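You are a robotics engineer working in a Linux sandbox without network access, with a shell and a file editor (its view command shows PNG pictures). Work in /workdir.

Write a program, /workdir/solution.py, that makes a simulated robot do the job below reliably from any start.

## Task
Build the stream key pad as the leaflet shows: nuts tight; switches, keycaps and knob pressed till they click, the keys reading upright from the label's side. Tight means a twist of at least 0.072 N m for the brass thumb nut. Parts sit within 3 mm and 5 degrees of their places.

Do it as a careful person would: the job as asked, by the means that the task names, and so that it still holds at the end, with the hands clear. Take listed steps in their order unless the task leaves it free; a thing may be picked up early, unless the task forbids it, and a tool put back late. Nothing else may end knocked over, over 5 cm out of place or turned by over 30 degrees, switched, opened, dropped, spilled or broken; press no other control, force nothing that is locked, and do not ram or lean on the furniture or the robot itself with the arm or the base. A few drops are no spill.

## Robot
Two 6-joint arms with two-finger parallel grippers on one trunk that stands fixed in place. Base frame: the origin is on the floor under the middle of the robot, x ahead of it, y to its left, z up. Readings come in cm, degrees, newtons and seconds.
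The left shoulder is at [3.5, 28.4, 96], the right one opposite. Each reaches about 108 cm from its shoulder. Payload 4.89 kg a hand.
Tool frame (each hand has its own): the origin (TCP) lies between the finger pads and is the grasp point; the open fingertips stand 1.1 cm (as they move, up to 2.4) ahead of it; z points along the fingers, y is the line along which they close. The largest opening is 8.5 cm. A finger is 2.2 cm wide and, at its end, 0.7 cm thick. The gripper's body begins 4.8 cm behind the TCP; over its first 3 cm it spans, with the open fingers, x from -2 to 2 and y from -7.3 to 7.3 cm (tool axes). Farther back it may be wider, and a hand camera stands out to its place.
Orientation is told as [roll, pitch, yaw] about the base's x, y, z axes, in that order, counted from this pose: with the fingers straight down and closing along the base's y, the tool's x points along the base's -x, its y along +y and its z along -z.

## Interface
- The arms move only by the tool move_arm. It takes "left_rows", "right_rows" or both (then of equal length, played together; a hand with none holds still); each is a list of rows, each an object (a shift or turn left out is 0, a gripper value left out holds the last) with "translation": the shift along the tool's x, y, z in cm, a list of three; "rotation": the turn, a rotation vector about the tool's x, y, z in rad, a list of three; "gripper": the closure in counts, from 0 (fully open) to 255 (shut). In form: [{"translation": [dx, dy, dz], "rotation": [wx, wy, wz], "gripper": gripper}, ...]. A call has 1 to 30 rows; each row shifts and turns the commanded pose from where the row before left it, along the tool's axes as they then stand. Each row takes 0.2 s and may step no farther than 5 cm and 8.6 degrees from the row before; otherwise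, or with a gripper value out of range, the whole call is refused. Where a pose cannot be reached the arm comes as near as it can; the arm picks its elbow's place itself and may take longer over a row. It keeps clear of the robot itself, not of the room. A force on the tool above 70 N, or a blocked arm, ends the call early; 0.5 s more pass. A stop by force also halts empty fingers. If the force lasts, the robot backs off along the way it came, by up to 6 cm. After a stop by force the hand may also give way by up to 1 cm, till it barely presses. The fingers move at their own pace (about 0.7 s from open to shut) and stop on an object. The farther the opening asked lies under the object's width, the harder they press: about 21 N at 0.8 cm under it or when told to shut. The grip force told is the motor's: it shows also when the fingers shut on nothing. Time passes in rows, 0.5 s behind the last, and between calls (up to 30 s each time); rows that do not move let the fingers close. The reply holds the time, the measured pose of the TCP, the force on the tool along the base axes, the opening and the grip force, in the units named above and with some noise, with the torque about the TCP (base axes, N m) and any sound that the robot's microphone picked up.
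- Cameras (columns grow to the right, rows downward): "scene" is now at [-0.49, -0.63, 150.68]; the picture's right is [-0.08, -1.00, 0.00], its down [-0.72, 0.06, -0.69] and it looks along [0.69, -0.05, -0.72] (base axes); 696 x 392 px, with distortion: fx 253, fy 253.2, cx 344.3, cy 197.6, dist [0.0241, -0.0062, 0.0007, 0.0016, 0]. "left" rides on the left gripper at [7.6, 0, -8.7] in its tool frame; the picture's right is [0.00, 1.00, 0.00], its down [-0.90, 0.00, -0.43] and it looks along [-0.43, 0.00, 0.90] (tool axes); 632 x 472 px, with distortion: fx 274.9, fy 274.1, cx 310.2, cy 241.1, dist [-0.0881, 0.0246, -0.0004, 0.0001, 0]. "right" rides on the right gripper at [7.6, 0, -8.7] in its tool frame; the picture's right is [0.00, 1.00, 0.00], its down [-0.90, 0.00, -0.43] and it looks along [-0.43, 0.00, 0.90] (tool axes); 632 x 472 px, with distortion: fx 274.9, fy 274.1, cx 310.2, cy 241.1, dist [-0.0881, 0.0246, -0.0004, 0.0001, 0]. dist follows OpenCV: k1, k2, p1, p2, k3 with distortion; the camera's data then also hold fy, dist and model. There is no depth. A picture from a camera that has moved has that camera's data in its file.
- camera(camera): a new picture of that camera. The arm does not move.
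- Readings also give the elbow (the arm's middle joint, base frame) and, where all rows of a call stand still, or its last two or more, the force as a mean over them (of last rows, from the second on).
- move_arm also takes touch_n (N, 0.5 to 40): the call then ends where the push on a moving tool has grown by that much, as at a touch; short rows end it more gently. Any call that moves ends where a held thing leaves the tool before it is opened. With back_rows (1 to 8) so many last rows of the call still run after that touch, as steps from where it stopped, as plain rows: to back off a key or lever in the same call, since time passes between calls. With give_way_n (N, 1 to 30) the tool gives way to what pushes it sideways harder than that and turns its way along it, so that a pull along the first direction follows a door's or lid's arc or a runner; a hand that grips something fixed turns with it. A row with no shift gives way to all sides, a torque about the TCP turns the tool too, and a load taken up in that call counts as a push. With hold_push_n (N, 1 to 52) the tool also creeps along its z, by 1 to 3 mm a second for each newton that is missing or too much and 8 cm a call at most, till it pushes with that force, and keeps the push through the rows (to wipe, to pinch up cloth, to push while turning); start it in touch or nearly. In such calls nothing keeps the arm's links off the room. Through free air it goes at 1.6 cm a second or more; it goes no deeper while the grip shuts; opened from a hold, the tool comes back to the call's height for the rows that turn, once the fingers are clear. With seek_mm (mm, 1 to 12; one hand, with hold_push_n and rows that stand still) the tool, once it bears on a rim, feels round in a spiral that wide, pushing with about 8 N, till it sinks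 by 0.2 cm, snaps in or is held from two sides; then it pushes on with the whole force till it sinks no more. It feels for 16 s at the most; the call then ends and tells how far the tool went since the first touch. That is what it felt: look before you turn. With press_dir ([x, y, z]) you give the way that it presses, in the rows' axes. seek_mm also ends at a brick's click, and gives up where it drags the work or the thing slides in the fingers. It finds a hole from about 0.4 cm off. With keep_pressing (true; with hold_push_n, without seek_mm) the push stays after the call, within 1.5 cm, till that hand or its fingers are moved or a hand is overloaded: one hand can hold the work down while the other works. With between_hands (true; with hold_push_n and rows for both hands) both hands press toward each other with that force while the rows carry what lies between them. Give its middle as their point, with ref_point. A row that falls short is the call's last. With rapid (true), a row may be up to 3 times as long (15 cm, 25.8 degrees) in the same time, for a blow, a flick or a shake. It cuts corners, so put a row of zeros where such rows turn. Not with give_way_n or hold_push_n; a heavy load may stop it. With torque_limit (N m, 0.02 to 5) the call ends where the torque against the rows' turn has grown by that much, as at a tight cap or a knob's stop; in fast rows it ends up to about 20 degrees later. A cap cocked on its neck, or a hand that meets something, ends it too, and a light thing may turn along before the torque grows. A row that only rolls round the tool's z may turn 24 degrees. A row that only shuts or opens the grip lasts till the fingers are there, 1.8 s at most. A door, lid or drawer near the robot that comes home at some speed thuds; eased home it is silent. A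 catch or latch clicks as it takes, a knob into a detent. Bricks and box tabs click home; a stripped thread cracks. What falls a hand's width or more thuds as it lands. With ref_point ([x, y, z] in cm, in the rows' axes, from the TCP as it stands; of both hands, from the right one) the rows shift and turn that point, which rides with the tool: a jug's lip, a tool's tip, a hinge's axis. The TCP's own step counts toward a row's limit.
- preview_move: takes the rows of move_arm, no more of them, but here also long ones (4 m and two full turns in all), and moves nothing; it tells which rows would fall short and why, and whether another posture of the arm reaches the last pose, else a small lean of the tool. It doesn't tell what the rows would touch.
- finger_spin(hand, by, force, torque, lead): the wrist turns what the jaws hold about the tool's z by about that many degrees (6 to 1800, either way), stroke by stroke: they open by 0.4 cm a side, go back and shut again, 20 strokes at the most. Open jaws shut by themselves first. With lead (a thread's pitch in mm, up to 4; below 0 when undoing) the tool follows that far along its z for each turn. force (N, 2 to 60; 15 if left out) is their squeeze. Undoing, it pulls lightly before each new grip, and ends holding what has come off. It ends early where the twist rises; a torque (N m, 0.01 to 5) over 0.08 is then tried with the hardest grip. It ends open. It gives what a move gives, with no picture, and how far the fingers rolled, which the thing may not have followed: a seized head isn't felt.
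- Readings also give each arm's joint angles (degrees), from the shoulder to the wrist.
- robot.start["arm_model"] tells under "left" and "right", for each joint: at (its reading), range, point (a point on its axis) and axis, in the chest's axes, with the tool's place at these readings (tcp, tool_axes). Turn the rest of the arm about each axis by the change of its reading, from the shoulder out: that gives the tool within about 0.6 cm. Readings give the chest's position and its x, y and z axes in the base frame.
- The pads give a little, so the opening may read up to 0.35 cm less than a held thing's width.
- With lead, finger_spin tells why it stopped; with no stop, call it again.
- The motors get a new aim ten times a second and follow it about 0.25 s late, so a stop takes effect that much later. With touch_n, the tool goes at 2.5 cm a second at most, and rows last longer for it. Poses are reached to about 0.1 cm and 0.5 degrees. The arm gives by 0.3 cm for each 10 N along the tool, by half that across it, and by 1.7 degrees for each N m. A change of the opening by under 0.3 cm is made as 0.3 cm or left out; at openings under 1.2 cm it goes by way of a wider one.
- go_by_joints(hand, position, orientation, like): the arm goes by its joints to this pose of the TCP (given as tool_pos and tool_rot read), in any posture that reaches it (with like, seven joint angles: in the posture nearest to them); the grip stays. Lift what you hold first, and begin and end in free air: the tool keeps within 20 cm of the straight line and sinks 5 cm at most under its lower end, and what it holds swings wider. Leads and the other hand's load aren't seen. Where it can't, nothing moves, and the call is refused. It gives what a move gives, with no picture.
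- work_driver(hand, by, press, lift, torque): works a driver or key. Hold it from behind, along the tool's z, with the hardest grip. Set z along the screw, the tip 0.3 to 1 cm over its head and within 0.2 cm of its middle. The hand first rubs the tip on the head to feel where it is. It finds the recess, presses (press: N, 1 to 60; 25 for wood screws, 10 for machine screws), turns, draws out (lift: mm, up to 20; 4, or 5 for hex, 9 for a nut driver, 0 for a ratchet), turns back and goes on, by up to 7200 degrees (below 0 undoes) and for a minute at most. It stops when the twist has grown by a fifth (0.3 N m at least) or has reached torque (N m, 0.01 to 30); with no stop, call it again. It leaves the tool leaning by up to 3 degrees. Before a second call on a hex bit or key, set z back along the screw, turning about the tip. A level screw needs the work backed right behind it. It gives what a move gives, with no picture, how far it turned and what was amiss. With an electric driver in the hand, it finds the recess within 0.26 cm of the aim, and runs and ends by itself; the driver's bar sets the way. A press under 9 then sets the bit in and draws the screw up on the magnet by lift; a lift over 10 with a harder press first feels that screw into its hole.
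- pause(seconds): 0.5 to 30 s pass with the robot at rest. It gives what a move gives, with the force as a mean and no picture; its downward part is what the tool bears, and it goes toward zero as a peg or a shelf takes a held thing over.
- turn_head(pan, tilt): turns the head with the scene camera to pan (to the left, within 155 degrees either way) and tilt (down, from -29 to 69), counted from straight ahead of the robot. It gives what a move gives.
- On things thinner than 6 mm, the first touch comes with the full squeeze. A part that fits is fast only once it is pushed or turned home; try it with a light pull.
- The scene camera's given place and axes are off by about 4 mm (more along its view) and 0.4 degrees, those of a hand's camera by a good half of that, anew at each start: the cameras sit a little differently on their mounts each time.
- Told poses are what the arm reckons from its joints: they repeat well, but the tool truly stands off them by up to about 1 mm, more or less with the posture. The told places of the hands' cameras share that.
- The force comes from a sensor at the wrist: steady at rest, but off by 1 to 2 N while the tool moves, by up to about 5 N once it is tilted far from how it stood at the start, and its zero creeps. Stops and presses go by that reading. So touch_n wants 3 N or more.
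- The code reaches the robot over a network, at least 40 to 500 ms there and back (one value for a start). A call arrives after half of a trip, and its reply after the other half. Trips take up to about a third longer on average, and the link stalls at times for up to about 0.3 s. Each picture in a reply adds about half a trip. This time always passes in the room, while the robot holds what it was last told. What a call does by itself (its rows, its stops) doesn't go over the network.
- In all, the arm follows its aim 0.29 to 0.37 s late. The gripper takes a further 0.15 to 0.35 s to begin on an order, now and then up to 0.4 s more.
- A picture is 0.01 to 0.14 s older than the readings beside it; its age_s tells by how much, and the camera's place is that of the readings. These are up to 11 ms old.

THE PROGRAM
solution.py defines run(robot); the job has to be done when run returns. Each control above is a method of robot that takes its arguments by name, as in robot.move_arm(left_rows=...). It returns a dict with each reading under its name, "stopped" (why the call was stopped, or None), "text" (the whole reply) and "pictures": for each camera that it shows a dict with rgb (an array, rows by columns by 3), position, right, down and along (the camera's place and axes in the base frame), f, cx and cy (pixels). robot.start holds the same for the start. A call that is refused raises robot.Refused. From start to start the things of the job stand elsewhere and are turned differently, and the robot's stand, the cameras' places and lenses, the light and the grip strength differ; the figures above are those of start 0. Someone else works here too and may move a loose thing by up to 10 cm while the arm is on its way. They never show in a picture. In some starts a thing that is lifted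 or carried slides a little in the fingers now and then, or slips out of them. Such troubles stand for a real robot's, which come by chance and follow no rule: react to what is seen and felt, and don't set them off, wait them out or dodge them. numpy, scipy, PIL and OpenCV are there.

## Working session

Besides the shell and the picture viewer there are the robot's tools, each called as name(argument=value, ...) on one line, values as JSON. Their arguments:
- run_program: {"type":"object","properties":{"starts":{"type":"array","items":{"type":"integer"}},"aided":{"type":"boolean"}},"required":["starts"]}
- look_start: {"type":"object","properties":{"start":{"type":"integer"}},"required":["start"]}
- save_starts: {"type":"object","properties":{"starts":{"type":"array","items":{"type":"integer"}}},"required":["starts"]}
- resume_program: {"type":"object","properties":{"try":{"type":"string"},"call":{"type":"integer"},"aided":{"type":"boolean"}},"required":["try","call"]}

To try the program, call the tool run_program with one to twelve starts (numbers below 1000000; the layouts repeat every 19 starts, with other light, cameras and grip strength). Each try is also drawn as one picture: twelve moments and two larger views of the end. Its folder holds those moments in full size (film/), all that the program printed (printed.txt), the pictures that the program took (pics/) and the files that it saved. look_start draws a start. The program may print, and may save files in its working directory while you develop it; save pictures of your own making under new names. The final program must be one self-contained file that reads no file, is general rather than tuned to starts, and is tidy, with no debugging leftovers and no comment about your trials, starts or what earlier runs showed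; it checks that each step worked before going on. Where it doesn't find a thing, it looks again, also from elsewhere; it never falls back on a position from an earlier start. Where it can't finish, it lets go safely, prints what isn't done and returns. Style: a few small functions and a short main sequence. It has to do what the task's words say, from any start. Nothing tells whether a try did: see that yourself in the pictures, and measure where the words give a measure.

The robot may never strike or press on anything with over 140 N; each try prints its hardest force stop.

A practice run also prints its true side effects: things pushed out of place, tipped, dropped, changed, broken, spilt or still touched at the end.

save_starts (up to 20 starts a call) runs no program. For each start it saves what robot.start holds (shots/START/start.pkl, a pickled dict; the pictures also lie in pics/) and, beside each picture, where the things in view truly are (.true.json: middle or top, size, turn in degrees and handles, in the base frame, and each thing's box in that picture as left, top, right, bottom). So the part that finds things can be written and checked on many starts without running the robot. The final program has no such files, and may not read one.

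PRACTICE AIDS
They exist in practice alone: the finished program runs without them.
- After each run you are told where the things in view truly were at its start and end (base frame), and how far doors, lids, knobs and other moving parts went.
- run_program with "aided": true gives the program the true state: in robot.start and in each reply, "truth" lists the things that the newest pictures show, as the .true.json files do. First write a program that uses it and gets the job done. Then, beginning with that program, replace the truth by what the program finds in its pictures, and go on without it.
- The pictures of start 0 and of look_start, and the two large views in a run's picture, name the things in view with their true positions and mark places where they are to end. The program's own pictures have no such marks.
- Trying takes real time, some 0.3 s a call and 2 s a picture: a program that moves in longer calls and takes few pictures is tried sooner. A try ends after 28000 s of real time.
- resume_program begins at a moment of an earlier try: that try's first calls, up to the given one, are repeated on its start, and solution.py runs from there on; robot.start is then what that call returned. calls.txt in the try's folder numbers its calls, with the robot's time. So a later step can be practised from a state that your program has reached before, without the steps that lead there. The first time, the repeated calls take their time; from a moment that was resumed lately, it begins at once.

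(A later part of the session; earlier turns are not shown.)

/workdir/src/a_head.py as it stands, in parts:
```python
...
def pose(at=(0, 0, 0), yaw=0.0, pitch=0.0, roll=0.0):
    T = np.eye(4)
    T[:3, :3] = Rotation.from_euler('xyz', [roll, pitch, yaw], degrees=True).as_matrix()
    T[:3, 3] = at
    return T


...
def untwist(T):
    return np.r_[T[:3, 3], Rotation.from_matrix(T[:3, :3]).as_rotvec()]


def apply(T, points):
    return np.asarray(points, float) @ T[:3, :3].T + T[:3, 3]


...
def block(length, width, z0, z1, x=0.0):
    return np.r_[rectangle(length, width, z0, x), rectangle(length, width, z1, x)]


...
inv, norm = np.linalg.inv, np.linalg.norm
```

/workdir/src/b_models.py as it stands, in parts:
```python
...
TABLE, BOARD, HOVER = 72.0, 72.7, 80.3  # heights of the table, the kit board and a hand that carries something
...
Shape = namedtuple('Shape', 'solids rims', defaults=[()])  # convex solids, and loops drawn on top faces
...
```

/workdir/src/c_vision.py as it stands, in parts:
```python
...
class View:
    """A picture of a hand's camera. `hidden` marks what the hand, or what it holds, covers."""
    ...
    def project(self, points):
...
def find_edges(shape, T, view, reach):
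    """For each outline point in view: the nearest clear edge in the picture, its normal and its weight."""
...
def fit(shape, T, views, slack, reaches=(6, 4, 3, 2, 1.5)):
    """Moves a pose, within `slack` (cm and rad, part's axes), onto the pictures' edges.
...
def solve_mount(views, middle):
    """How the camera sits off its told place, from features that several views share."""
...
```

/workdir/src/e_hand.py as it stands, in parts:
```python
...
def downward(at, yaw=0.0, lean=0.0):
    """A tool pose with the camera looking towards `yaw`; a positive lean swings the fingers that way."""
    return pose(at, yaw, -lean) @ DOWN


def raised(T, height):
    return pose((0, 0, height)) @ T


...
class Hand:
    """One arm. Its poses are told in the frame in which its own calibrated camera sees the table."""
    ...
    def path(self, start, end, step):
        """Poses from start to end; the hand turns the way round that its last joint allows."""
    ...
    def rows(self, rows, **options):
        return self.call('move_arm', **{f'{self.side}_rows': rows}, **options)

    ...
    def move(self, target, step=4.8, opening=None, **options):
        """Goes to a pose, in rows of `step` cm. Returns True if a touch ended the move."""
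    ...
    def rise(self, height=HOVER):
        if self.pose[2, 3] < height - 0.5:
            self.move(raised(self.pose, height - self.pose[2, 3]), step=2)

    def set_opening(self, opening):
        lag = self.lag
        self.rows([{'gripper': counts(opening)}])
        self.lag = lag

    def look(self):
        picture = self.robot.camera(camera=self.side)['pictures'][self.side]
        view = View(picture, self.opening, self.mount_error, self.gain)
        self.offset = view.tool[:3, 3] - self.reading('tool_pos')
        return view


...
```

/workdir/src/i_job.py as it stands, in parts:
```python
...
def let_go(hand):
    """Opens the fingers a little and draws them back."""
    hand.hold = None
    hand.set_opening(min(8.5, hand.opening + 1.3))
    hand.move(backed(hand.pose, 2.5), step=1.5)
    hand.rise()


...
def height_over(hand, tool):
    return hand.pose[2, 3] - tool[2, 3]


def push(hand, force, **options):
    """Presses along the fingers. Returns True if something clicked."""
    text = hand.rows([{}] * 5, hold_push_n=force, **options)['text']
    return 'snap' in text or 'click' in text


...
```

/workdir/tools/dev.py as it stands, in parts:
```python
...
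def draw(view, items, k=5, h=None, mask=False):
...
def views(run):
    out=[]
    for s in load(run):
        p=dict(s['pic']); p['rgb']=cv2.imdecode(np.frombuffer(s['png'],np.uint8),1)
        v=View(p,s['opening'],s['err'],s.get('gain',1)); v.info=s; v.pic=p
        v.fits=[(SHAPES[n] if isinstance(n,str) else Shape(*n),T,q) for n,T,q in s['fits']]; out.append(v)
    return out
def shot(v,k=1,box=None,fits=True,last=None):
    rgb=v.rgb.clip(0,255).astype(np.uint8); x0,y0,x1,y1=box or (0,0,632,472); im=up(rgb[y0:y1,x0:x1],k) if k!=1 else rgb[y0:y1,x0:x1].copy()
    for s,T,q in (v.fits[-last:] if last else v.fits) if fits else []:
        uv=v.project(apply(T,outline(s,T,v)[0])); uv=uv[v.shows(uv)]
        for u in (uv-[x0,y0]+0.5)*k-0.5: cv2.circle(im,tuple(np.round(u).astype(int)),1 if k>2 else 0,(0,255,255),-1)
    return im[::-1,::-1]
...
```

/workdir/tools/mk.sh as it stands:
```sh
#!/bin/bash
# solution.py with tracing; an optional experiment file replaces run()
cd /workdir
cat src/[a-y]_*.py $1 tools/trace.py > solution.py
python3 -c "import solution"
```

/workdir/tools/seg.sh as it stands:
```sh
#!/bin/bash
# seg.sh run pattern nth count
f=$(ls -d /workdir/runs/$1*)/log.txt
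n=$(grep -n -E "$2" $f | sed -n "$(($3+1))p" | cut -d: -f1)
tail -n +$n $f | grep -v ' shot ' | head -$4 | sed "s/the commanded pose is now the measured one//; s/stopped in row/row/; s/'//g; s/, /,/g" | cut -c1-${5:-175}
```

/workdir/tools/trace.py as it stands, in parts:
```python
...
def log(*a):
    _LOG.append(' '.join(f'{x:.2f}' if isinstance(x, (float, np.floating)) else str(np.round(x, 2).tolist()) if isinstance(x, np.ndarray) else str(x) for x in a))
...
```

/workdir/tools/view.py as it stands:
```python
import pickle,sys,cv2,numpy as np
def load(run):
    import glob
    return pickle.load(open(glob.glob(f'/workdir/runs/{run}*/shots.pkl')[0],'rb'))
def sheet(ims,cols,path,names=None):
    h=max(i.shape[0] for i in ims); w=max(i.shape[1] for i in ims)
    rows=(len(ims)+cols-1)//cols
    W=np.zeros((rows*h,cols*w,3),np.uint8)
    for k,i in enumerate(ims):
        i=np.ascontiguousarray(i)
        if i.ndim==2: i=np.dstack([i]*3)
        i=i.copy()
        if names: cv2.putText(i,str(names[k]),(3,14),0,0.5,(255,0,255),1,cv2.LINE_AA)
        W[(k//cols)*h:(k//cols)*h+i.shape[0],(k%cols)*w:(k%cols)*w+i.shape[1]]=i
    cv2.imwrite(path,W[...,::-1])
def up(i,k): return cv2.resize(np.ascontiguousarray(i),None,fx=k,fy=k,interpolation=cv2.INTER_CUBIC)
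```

View /workdir/scratch/a.png

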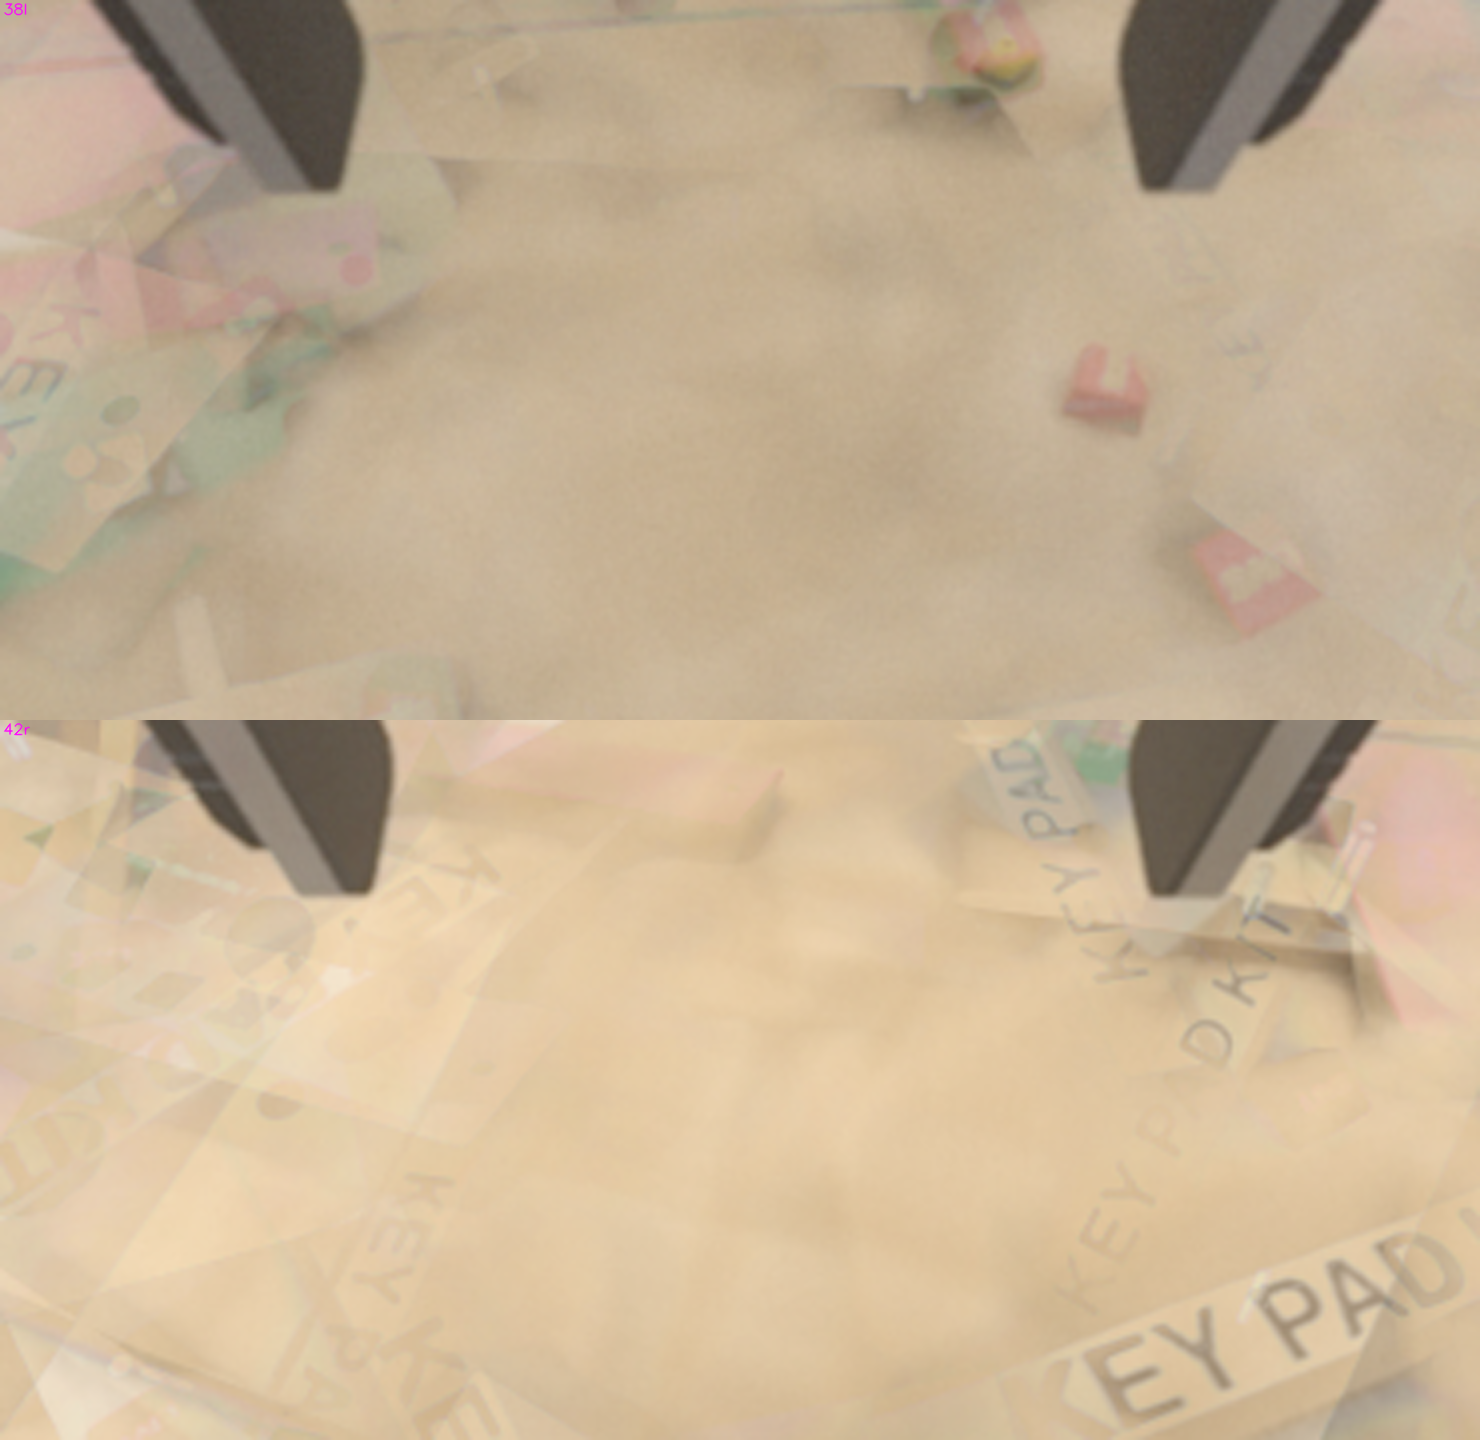

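```bash
cd /workdir; cat > scratch/t33.py <<'EOF'
exec(open('/workdir/scratch/t30.py').read().split("if __name__")[0])
def pads(y=4.26,t=0.7,tip=1.07,w=2.2,back=-2.6):
    so=[block(w,t,back,tip)+(0,s*(y+t/2),0) for s in (1,-1)]
    rims=[np.array([(w/2,s*y,back),(w/2,s*y,tip)]) for s in (1,-1)]
    return Shape(so,rims)
def tool_view(vs,E):
    p=dict(vs[0].pic); p['rgb']=np.median([v.rgb for v in vs],0)
    v=View(p,8.5,E,1); v.hidden[:]=0; return v
import pickle
if not os.path.exists('scratch/calv.pkl'):
    D={}
    for run in sorted(os.listdir('runs')):
        if run[:3] not in('010','011'): continue
        by={}
        for s in load(run):
            if s.get('tag')=='cal' or (run[:3]=='011' and len(by.get(s['side'],[]))<8 and sum(map(len,by.values()))<16):
                p=dict(s['pic']); p['rgb']=cv2.imdecode(np.frombuffer(s['png'],np.uint8),1); p.pop('truth',0)
                by.setdefault(s['side'],[]).append(p)
        for side,ps in by.items():
            ps=ps[:8]
            if len(ps)<8: continue
            vs=[View(p,8.5,np.eye(4),1) for p in ps]
            D[run[-2:]+side[0]]=(ps,solve_mount(vs,np.array([73.0,-5.0*(1 if side=='right' else -1),BOARD])))
    pickle.dump(D,open('scratch/calv.pkl','wb'))
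D=pickle.load(open('scratch/calv.pkl','rb'))
def tv(k):
    ps,E=D[k]; p=dict(ps[0]); p['rgb']=np.median([q['rgb'] for q in ps],0); v=View(p,8.5,E,1); v.hidden[:]=0; return v
if __name__=='__main__':
    S=pads(); R=[]; ims=[]
    for k in D:
        v=tv(k); T,q=fit(S,v.tool,[v],(0.5,0.5,0.5,1e-5,1e-5,1e-5))
        d=untwist(inv(v.tool)@T)[:3]; R.append(d); print(k,d,round(q,2))
        if k in('38l','42r'): ims.append(draw(v,[(S,T)],5))
    print(np.mean(R,0),np.std(R,0)); sheet(ims,1,'scratch/a.png',['38l','42r'])
EOF
python3 scratch/t33.py
```

```text
21l [ 0.277  0.012 -0.095] 0.43
21r [0.151 0.039 0.145] 0.46
23l [ 0.177 -0.007 -0.002] 0.42
23r [0.183 0.013 0.19 ] 0.43
27l [-0.013 -0.039  0.081] 0.45
27r [ 0.228  0.006 -0.075] 0.4
29l [-0.023  0.005  0.114] 0.42
29r [ 0.129 -0.016  0.118] 0.42
30l [ 0.149 -0.028  0.005] 0.4
30r [ 0.098  0.009 -0.065] 0.46
31l [0.044 0.009 0.05 ] 0.32
31r [0.201 0.013 0.034] 0.36
32l [-0.05  -0.012  0.092] 0.44
32r [-0.014 -0.014  0.027] 0.53
34l [ 0.177 -0.003  0.111] 0.39
34r [0.165 0.013 0.131] 0.41
35l [ 0.219 -0.03   0.076] 0.41
35r [ 0.16   0.012 -0.081] 0.43
36l [ 0.134 -0.02   0.158] 0.45
36r [-0.036  0.009  0.133] 0.38
38r [-0.081  0.008  0.077] 0.45
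38l [ 0.188 -0.018  0.16 ] 0.41
39r [0.012 0.014 0.041] 0.41
39l [ 0.225 -0.01   0.004] 0.43
40r [ 0.113 -0.014  0.207] 0.4
40l [ 0.093 -0.039  0.066] 0.33
42r [ 0.035 -0.002 -0.06 ] 0.43
42l [ 0.19  -0.007  0.044] 0.45
49r [-0.067  0.014  0.161] 0.45
49l [ 0.255  0.004 -0.007] 0.43
53r [-0.074 -0.003  0.104] 0.53
53l [-0.038 -0.02   0.122] 0.44
[ 0.1   -0.003  0.065] [0.107 0.017 0.081]
```

View /workdir/scratch/a.png

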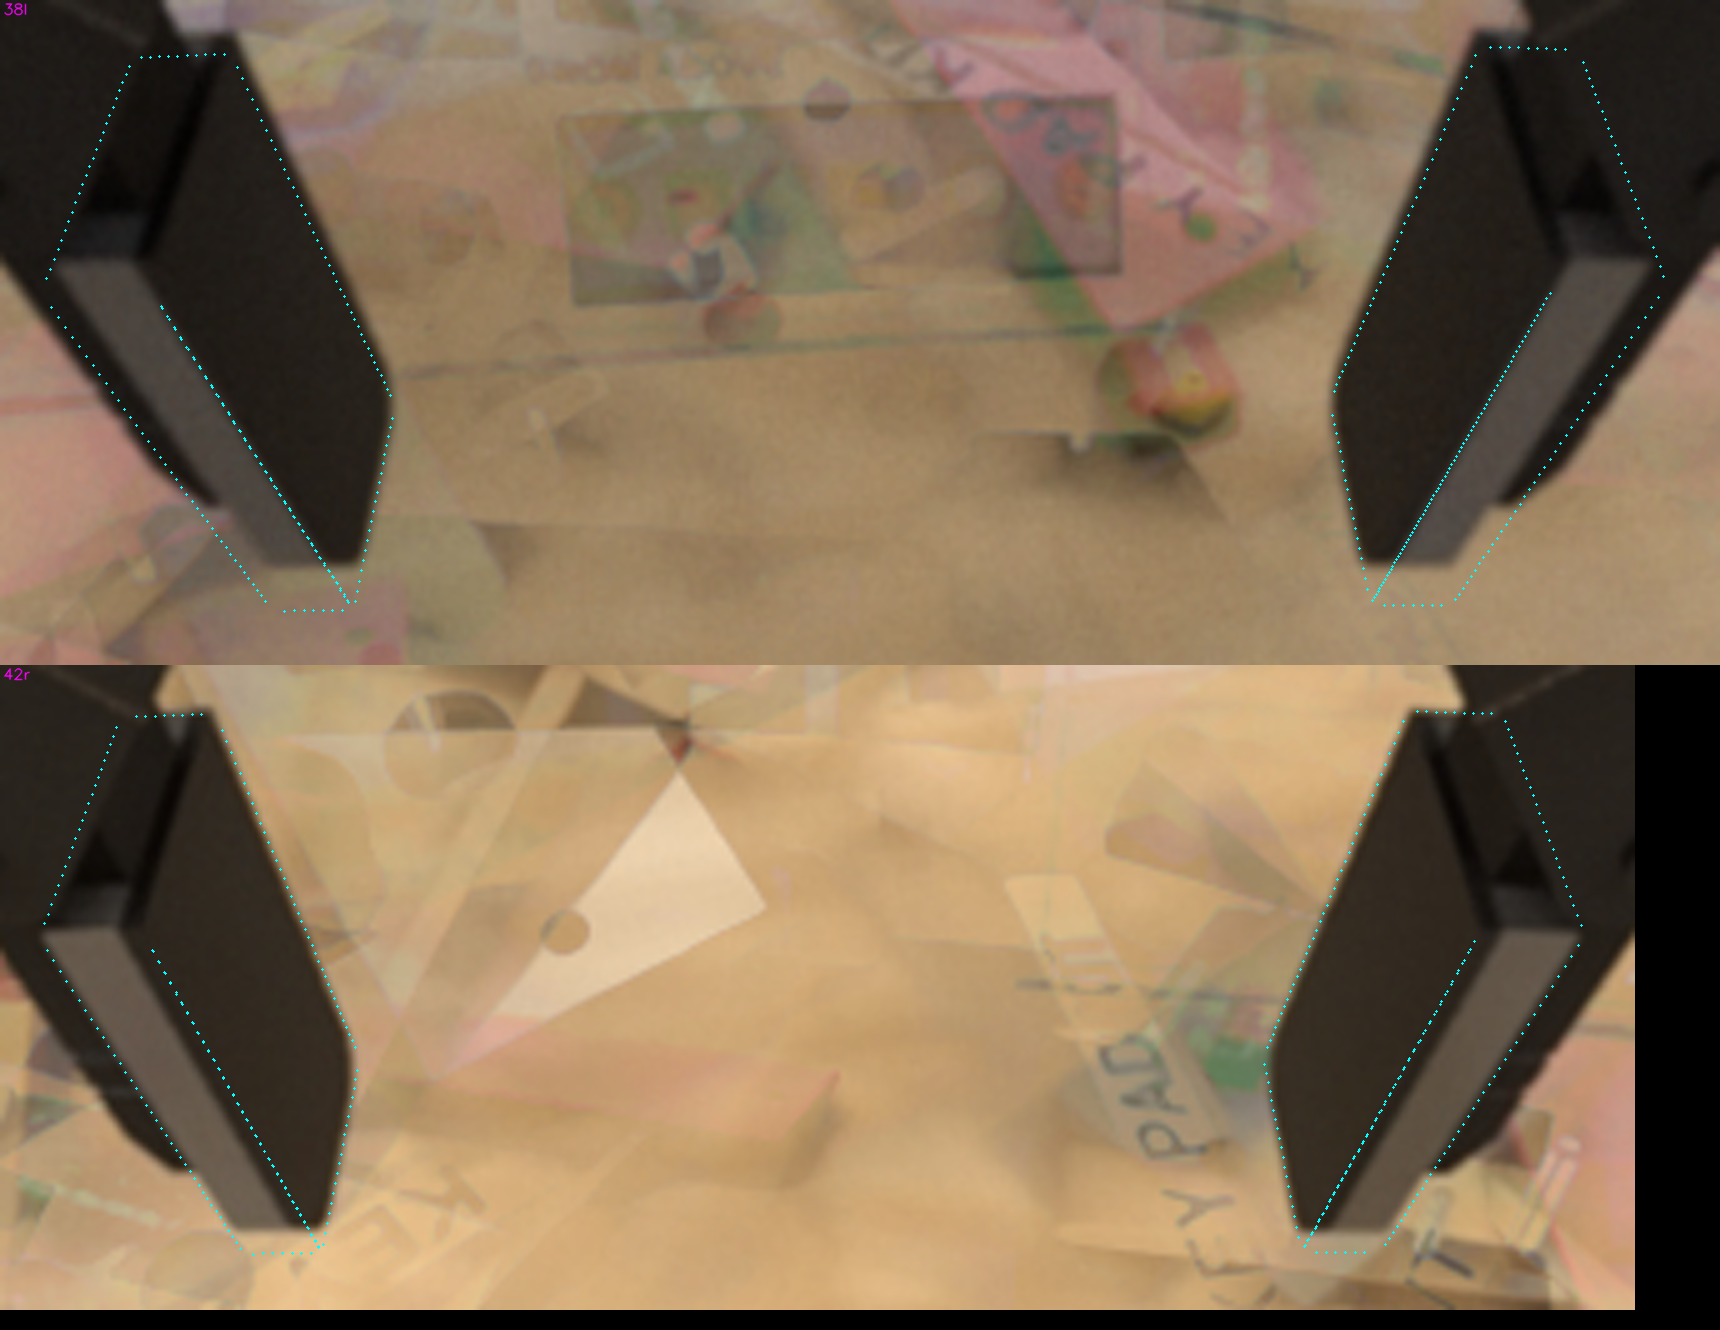

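```bash
cd /workdir; cat > scratch/t34.py <<'EOF'
exec(open('/workdir/scratch/t33.py').read().split("if __name__=='__main__':\n    S=")[0])
def pads(p):
    w,y0,y1,y2,tip,back,wb=p
    L=[[(-wb,y0,back),(-wb,y0,tip),(w,y0,tip),(w,y2,tip),(w,y2,back),(w,y1,back),(w,y1,tip),(w,y1,back)]]
    return Shape([],[np.array(l)*(1,s,1) for l in L for s in(1,-1)])
V={k:tv(k) for k in D}
p=np.array([0.95,4.3,4.45,5.0,1.05,-2.65,1.0])
def edges(p,v,T,reach):
    S=pads(p); pts,found,n,w=find_edges(S,T,v,reach)
    # parametrise the points on the loops
    loops=np.concatenate([np.stack([l,np.roll(l,-1,0)],1) for l in S.rims]); a,b=loops[:,0],loops[:,1]
    t=np.clip(((pts[:,None]-a)*(b-a)).sum(2)/((b-a)**2).sum(1),0,1); d=norm(a+t[...,None]*(b-a)-pts[:,None],axis=2); i=d.argmin(1)
    return i,t[np.arange(len(i)),i],found,n,w*((i%8)!=7)
Ts={k:v.tool for k,v in V.items()}
for reach in (6,5,4,3,3,2):
    E={k:edges(p,v,Ts[k],reach) for k,v in V.items()}
    def res(x):
        S=pads(x[:7]); loops=np.concatenate([np.stack([l,np.roll(l,-1,0)],1) for l in S.rims]); out=[]; d=x[7:].reshape(-1,3)
        for j,(k,(i,t,f,n,w)) in enumerate(E.items()):
            P=loops[i,0]+t[:,None]*(loops[i,1]-loops[i,0])+d[j]
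            out.append(((V[k].project(apply(V[k].tool,P))-f)*n).sum(1)*w)
        return np.r_[np.concatenate(out),d.mean(0)*300,(x[0]-x[6])*0.1]
    x0=np.r_[p,np.array([untwist(inv(V[k].tool)@Ts[k])[:3] for k in V]).ravel()]
    x=least_squares(res,x0,loss='cauchy',f_scale=reach/3,max_nfev=6).x; p=x[:7]; d=x[7:].reshape(-1,3)
    Ts={k:V[k].tool@pose(d[j]) for j,k in enumerate(V)}; print(p,d.std(0))
S=pads(p); ims=[]
for k,v in V.items():
    T,q=fit(S,v.tool,[v],(0.5,0.5,0.5,1e-5,1e-5,1e-5)); print(k,untwist(inv(v.tool)@T)[:3],round(q,2),end=' | ' if k[2]=='l' else '\n')
    if k in('38l','42r'): ims.append(draw(v,[(S,T)],4))
sheet(ims,1,'scratch/a.png',['38l','42r'])
EOF
time python3 scratch/t34.py
```

```text
[ 0.971  4.232  4.486  5.01   1.005 -2.57   1.024] [0.023 0.017 0.005]
[ 0.902  4.237  4.538  5.065  1.035 -2.455  1.041] [0.045 0.02  0.082]
[-0.066  4.854  5.2    5.803  2.463 -1.533  2.291] [0.055 0.028 0.088]
[-0.025  4.828  5.172  5.772  2.402 -1.572  2.237] [0.055 0.028 0.088]
[-0.019  4.824  5.169  5.767  2.395 -1.576  2.231] [0.055 0.028 0.088]
[ 0.104  4.746  5.085  5.674  2.217 -1.691  2.073] [0.053 0.026 0.086]
21l [ 0.057  0.031 -0.018] 0.9 | 21r [-0.086  0.047  0.158] 0.84
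23l [-0.006  0.    -0.024] 0.9 | 23r [0.018 0.027 0.062] 0.83
27l [ 0.076 -0.029 -0.054] 0.9 | 27r [ 0.015  0.006 -0.092] 0.9
29l [-0.015  0.008  0.014] 0.91 | 29r [-0.127  0.011  0.135] 0.89
30l [ 0.003 -0.048 -0.102] 0.91 | 30r [ 0.141  0.03  -0.22 ] 0.85
31l [ 0.009 -0.014 -0.057] 0.9 | 31r [ 0.016 -0.034 -0.124] 0.82
32l [-0.029  0.002 -0.019] 0.91 | 32r [ 0.052 -0.047 -0.067] 0.9
34l [-0.046 -0.069 -0.015] 0.84 | 34r [-0.05  -0.004  0.106] 0.91
35l [ 0.012 -0.049 -0.018] 0.9 | 35r [ 0.091  0.007 -0.205] 0.79
36l [-0.046 -0.005  0.022] 0.9 | 36r [ 0.01   0.018 -0.   ] 0.84
38r [-0.078 -0.011  0.055] 0.91
38l [0.011 0.008 0.115] 0.87 | 39r [ 0.041 -0.004 -0.067] 0.91
39l [ 0.03   0.012 -0.093] 0.91 | 40r [-0.032  0.009  0.066] 0.91
40l [-0.047  0.036  0.037] 0.87 | 42r [ 0.025  0.002 -0.092] 0.9
42l [-0.017  0.006 -0.005] 0.9 | 49r [-0.032  0.03   0.08 ] 0.9
49l [ 0.051  0.    -0.103] 0.91 | 53r [-0.014 -0.011 -0.029] 0.92
53l [-0.026 -0.012  0.02 ] 0.92 | 
real	0m20.077s
user	0m25.676s
sys	0m0.500s
```

View /workdir/scratch/a.png

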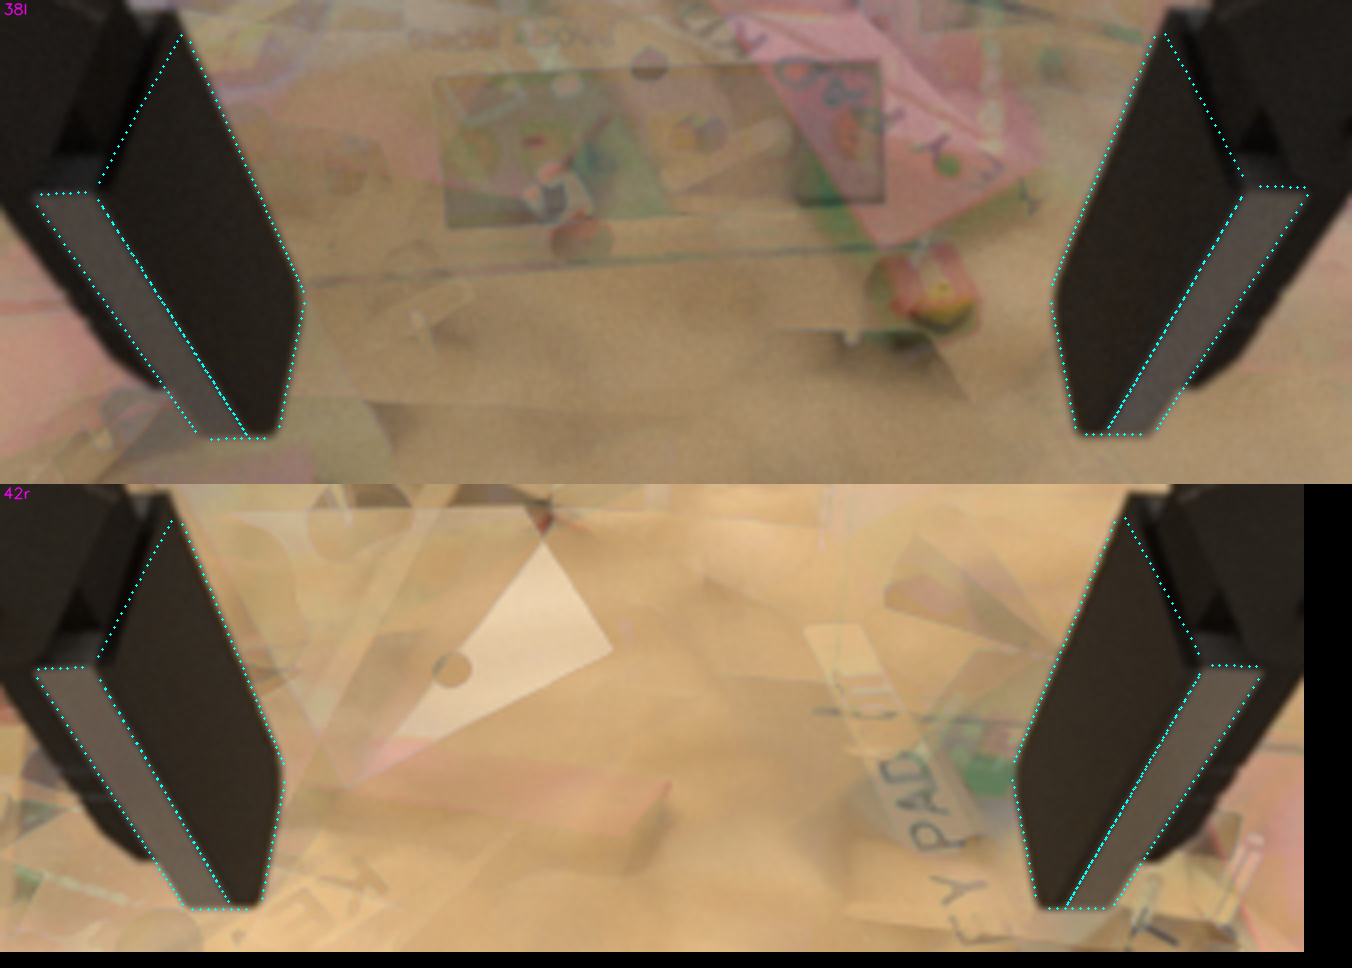

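```bash
cd /workdir; for r in 002 003 004_start0 005 006 007 008 009; do echo == $r; grep -n -i "foam" runs/$r*/solution.py | grep -i -E "grip|squeeze|pick" | head -3 | cut -c1-220; done; tools/seg.sh 011_start38 "^grasp foam" 0 16; tools/seg.sh 011_start49 "^grasp foam" 0 16; cat runs/011_start38/printed.txt | tail -5
```

```text
== 002
== 003
== 004_start0
== 005
== 006
== 007
== 008
== 009
grasp foam left [84.07,20.13,73.32] y89.9 t0.0 cost 0.53 open 6.16 turn 180 [0.0,-0.0,2.01,0.0,-0.0,180.01]
  #94 154.9 l  [84.06,20.14,80.29] [-0.3,0.0,-89.9] F[-0.1,0.5,0.5] Tz0.01 w6.24 0.1 
  #95 156.3 l  [84.15,20.16,77.32] [-0.4,0.0,-89.9] F[0.5,0.4,0.6] Tz0.01 w6.24 0.0 
  #96 158.5 l {touch_n: 4} [84.07,20.15,75.32] [0.2,0.0,-89.9] F[-0.2,-0.1,0.5] Tz0.01 w6.24 0.0 
  #97 160.1 l  [84.07,20.14,75.36] [0.1,0.0,-89.9] F[-0.1,-0.1,0.8] Tz0.01 w4.28 3.6 
  #98 161.1 l  [84.07,20.14,75.36] [0.1,0.0,-89.9] F[0.4,-0.5,0.9] Tz0.0 w4.32 3.5 
  #99 162.7 l  [84.07,20.13,80.21] [0.1,0.0,-89.9] F[0.5,0.3,-0.2] Tz-0.01 w4.28 2.9 
  #100 166.0 l  [71.89,3.1,80.23] [-0.2,-0.1,-0.1] F[0.2,0.5,-0.2] Tz0.0 w4.28 3.3 
  #102 168.0 l  [71.92,-6.93,80.28] [0.3,0.0,-0.1] F[0.1,0.6,-0.2] Tz-0.01 w4.28 3.2 
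track [-0.26,-0.04,-0.28,0.0,-0.0,-0.29] 0.83
  #104 169.6 l  [71.75,-1.96,80.26] [0.2,-0.1,-0.1] F[0.5,0.3,0.1] Tz0.01 w4.28 3.3 
held [-0.06,-0.12,-0.15,-0.35,0.78,0.92] 0.43 4.28
  #106 171.3 l  [71.76,-1.95,77.94] [0.2,0.0,-0.1] F[-0.1,0.0,0.0] Tz0.01 w4.28 3.0 
  #107 172.8 l {touch_n: 3} [71.76,-1.97,77.51] [0.2,0.0,-0.1] F[-0.3,0.3,0.5] Tz0.0 w4.28 3.3 row 4 (left hand): touch
down [0.01,0.03,-1.67,-0.1,-0.0,0.06]
TROUBLE the foam does not go over the studs
grasp foam left [93.34,11.0,73.51] y89.0 t0.0 cost 4.48 open 5.56 turn 180 [0.62,-0.0,1.9,0.0,20.0,0.0]
  #94 192.7 l  [93.31,13.44,80.3] [0.1,20.0,89.0] F[-0.2,0.2,0.2] Tz0.02 w5.64 0.0 
  #95 194.4 l  [93.38,12.36,77.25] [0.1,20.0,88.9] F[0.4,0.0,0.2] Tz0.02 w5.64 0.1 
  #96 196.7 l {touch_n: 4} [93.38,11.68,75.38] [0.1,20.0,88.9] F[1.0,-0.3,-0.7] Tz-0.03 w5.64 0.1 
  #97 198.9 l  [93.38,11.71,75.43] [0.0,20.0,88.9] F[1.1,0.2,0.6] Tz-0.03 w4.27 3.9 
  #98 200.2 l  [93.38,11.7,75.43] [0.1,20.0,88.9] F[1.2,-0.4,0.6] Tz-0.03 w4.27 3.3 
  #99 202.1 l  [93.33,11.7,80.28] [0.0,20.0,88.9] F[0.4,0.5,-0.3] Tz-0.03 w4.27 3.2 
  #100 204.5 l  [77.83,-8.83,80.28] [-0.1,19.8,60.6] F[0.7,0.6,-0.6] Tz-0.01 w4.39 0.1 row 7 (left hand): the held thing left the tool; 
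  #101 206.1 l  [77.77,-8.71,80.28] [0.0,19.9,60.2] F[0.5,0.3,-0.5] Tz-0.01 w4.39 0.0 
  #103 208.5 l  [73.42,-6.31,80.35] [0.2,20.1,60.3] F[0.5,-0.4,-0.4] Tz-0.03 w4.39 0.1 
track [0.28,0.09,0.03,0.0,-0.0,-0.22] 0.24
TROUBLE the pad has moved
  #105 211.8 l  [93.32,11.69,80.26] [0.1,20.2,88.8] F[0.2,0.4,0.1] Tz0.0 w4.39 0.1 
  #106 213.6 l  [93.31,11.7,77.39] [0.0,20.2,88.7] F[0.0,0.5,0.7] Tz0.03 w4.39 0.1 
  #107 216.4 l {touch_n: 3} [93.29,11.69,75.11] [0.0,20.1,88.7] F[0.5,0.2,1.6] Tz-0.03 w4.39 0.1 
  #108 218.1 l  [93.28,11.69,75.02] [-0.1,19.8,89.0] F[1.0,0.0,0.1] Tz-0.04 w5.71 0.0 
the nut is not where it was seen; trying again
the nut is not where it was seen; trying again
the nut is not where it was seen; trying again
the nut is not where it was seen; trying again
not done giving up
```

```bash
cd /workdir; python3 - <<'EOF'
exec(open('/workdir/tools/dev.py').read())
s=load('011_start38'); e=[x for x in s if x['side']=='left'][20]
open('scratch/exp12.py','w').write(f'''

def run(robot):
    hand = Hand(robot, 'left'); hand.mount_error = np.array({e['err'].tolist()}); hand.gain = np.array({e['gain'].tolist()})
    hand.look()
    take = downward((84.07, 20.13, 75.33), -90.1); take[:3, 3] = hand.pose[:3, 3] * (0, 0, 0) + (84.07, 20.13, 75.33)
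    goal = downward((71.72, -1.99, 75.83), -0.2)
    hand.move(take, step=0.4, touch_n=4)
    hand.set_opening(4.76 - 0.8); hand.rows([{{}}]); hand.look()
    hand.rise(); hand.look()
    hand.move(raised(goal, 4.4)); hand.look()
    for k, (dx, dy) in enumerate(((0.2, 0.1), (-0.1, 0.22))):
        g = pose((dx, dy, 0)) @ goal
        hand.move(raised(g, 2.1), step=1)
        hand.move(raised(g, -0.25), step=0.25, touch_n=3); log('down', untwist(inv(goal) @ hand.pose) * K)
        if height_over(hand, goal) > 0.6:
            push(hand, 8, seek_mm=4); log('sought', untwist(inv(goal) @ hand.pose) * K)
        hand.rows([{{}}]); hand.look()
        hand.rise(); hand.look()
        if k == 0:
            hand.set_opening(4.76 - 1.3); hand.rows([{{}}]); hand.look()
    hand.move(raised(take, 5)); hand.move(take, step=0.4, touch_n=3)
    let_go(hand); hand.look()
''')
EOF
tools/mk.sh scratch/exp12.py; sed -n 92,98p runs/011_start38/calls.txt | cut -c1-150
```

```text
92 149.2 s move_arm
93 149.3 s camera
94 154.9 s move_arm
95 156.3 s move_arm
96 158.5 s move_arm
97 160.1 s move_arm
98 161.1 s move_arm
```

resume_program(try="011_start38", call=95, aided=true)

```text
start 38: the program ran to its end; ended at 202 s after 32 calls; force stops 0; side effects: none; picture: runs/012_start38/film.png
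truly, at the start (base frame, cm): stream pad base middle [79.5, -3.5, 74.2], turned -17.0 degrees; pink foam sheet middle [84.2, 20.1, 73.7], turned -90.0 degrees; green circuit board middle [76.2, 20.0, 74.4], turned -90.0 degrees; silver switch plate middle [68.2, 20.0, 73.7], turned -90.0 degrees; brass thumb nut middle [83.4, -11.8, 73.3], turned -76.0 degrees; brass thumb nut middle [99.4, -25.8, 72.6], turned -15.0 degrees; red pad switch middle [73.2, -16.2, 73.5], turned 133.0 degrees; red pad keycap middle [64.9, 4.1, 73.2], turned 56.0 degrees; blue pad switch middle [68.1, -35.2, 72.8], turned 147.0 degrees; blue pad keycap middle [67.5, -25.0, 73.2], turned 54.0 degrees; yellow pad switch middle [62.6, -9.5, 73.5], turned 128.0 degrees; yellow pad keycap middle [69.1, -11.5, 73.2], turned 38.0 degrees; black volume knob middle [81.2, -23.7, 73.5], turned -9.0 degrees; key pad kit board middle [74.8, -0.5, 72.7], turned -90.0 degrees; folded purple t-shirt middle [97.0, -48.2, 75.1], turned -89.0 degrees; folded purple t-shirt middle [96.4, -47.6, 73.0], turned -91.0 degrees
truly, at the end (base frame, cm): stream pad base middle [71.7, -2.0, 74.2], turned 0.0 degrees; pink foam sheet middle [84.2, 20.1, 73.7], turned -90.0 degrees; green circuit board middle [76.2, 20.0, 74.4], turned -90.0 degrees; silver switch plate middle [68.2, 20.0, 73.7], turned -90.0 degrees; brass thumb nut middle [83.4, -11.8, 73.3], turned -76.0 degrees; brass thumb nut middle [99.4, -25.8, 72.6], turned -15.0 degrees; red pad switch middle [73.2, -16.2, 73.5], turned 133.0 degrees; red pad keycap middle [64.9, 4.1, 73.2], turned 56.0 degrees; blue pad switch middle [68.1, -35.2, 72.8], turned 147.0 degrees; blue pad keycap middle [67.5, -25.0, 73.2], turned 54.0 degrees; yellow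 pad switch middle [62.6, -9.5, 73.5], turned 128.0 degrees; yellow pad keycap middle [69.1, -11.5, 73.2], turned 38.0 degrees; black volume knob middle [81.2, -23.7, 73.5], turned -9.0 degrees; key pad kit board middle [74.8, -0.5, 72.7], turned -90.0 degrees; orange t-shirt middle [95.8, 46.8, 74.8], its own corners (two of the hem, then the upper outer ends) [[84.8, 51.5, 72.2], [96.2, 41.1, 72.1], [94.1, 43.0, 73.7], [92.0, 54.9, 72.1]], the middle of its top edge [102.6, 44.6, 72.6], 21% lying open; leaflet middle [110.4, 4.2, 85.3], turned -101.0 degrees
```

```bash
cd /workdir; grep -v ' shot ' runs/012_start38/log.txt | sed "s/, /,/g; s/the commanded pose is now the measured one//" | cut -c1-330; python3 - <<'EOF'
exec(open('/workdir/tools/dev.py').read())
vs=views('012_start38'); sheet([shot(v,0.8) for v in vs[1:10]],3,'scratch/a.png',[str(i) for i in range(1,10)])
EOF
```

```text
  #2 158.5 l {'touch_n': 4} [84.08,20.17,75.39] [0.1,0.0,-90.4] F[-0.1,0.0,0.4] Tz0.01 w6.24 0.0 
  #3 160.1 l  [84.08,20.17,75.41] [0.1,0.0,-90.4] F[0.3,0.0,0.5] Tz0.01 w4.12 5.8 
  #4 161.1 l  [84.08,20.17,75.41] [0.1,0.0,-90.4] F[0.4,-0.4,1.1] Tz0.0 w4.08 5.7 
  #6 162.8 l  [84.08,20.15,80.2] [0.1,0.0,-90.4] F[0.3,0.4,-1.0] Tz-0.01 w4.08 5.8 
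  #8 166.4 l  [71.87,-2.02,80.19] [-0.3,-0.3,-0.2] F[0.6,0.9,-0.3] Tz0.0 w4.08 5.3 
  #10 168.1 l  [72.06,-1.92,77.91] [0.1,-0.3,-0.2] F[0.1,0.3,0.3] Tz0.0 w4.08 5.7 
  #11 169.5 l {'touch_n': 3} [72.06,-1.92,77.66] [0.1,-0.3,-0.2] F[0.3,0.0,0.7] Tz0.03 w4.08 5.9 stopped in row 4 (left hand): touch
down [-0.26,0.05,-1.84,-0.1,-0.3,-0.0]
  #12 173.0 l {'hold_push_n': 8,'seek_mm': 4} [72.05,-1.92,77.02] [0.0,-0.1,-0.2] F[0.1,0.5,2.1] Tz0.04 w4.08 5.6 the left tool went since the first touch: [0.0,0.01,-0.6] / stopped in row 5 (left hand): it sank and bears again,or is held from two sides; 
sought [-0.25,0.05,-1.2,0.0,-0.1,0.0]
  #13 174.0 l  [72.05,-1.92,77.03] [0.0,-0.1,-0.3] F[-0.2,0.6,0.8] Tz0.0 w4.08 5.1 
  #15 175.6 l  [72.1,-1.95,80.31] [0.0,-0.1,-0.3] F[0.4,-0.1,-0.3] Tz0.0 w4.08 5.5 
  #17 177.8 l  [72.1,-1.95,80.31] [0.0,-0.1,-0.3] F[0.2,0.1,-0.3] Tz0.01 w3.72 12.4 
  #18 178.8 l  [72.09,-1.95,80.31] [0.0,-0.1,-0.3] F[0.6,0.2,-0.2] Tz0.0 w3.72 12.5 
  #20 180.6 l  [71.69,-1.8,77.93] [0.0,-0.1,-0.3] F[-0.1,0.6,0.1] Tz0.01 w3.72 12.0 
  #21 182.4 l {'touch_n': 3} [71.67,-1.72,77.08] [0.0,-0.1,-0.3] F[-0.1,0.1,1.3] Tz-0.01 w3.72 11.5 stopped in row 6 (left hand): touch
down [0.12,0.27,-1.24,0.0,-0.1,0.1]
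  #22 187.6 l {'hold_push_n': 8,'seek_mm': 4} [71.57,-1.98,76.31] [0.1,0.1,-0.1] F[-0.1,0.3,1.5] Tz0.02 w3.72 12.2 the left tool went since the first touch: [-0.09,-0.24,-0.76] / stopped in row 5 (left hand): it sank and bears again,or is held from two sides; 
sought [0.22,0.01,-0.47,-0.1,0.1,-0.1]
  #23 188.6 l  [71.57,-1.98,76.32] [0.1,0.2,-0.1] F[-0.1,-0.1,0.4] Tz0.01 w3.72 11.7 
  #25 190.1 l  [71.58,-1.99,80.29] [0.1,0.2,-0.1] F[0.3,0.2,-0.4] Tz0.0 w3.72 12.4 
  #27 193.7 l  [84.09,20.13,80.28] [-0.1,-0.1,-89.9] F[0.2,-0.1,-0.1] Tz0.0 w3.72 12.3 
  #28 197.3 l {'touch_n': 3} [84.15,20.13,75.27] [-0.1,-0.1,-90.4] F[0.4,0.3,-0.1] Tz0.0 w3.72 12.4 
  #29 198.7 l  [84.15,20.13,75.28] [-0.1,-0.1,-90.4] F[0.1,0.2,0.2] Tz0.01 w5.04 0.1 
  #30 200.1 l  [84.13,20.12,77.81] [-0.1,-0.1,-90.4] F[0.4,-0.2,-0.9] Tz-0.02 w5.04 0.0 
  #31 201.5 l  [84.15,20.13,80.25] [-0.1,-0.1,-90.4] F[-0.2,0.0,-1.0] Tz0.0 w5.04 0.0 
real 144
```

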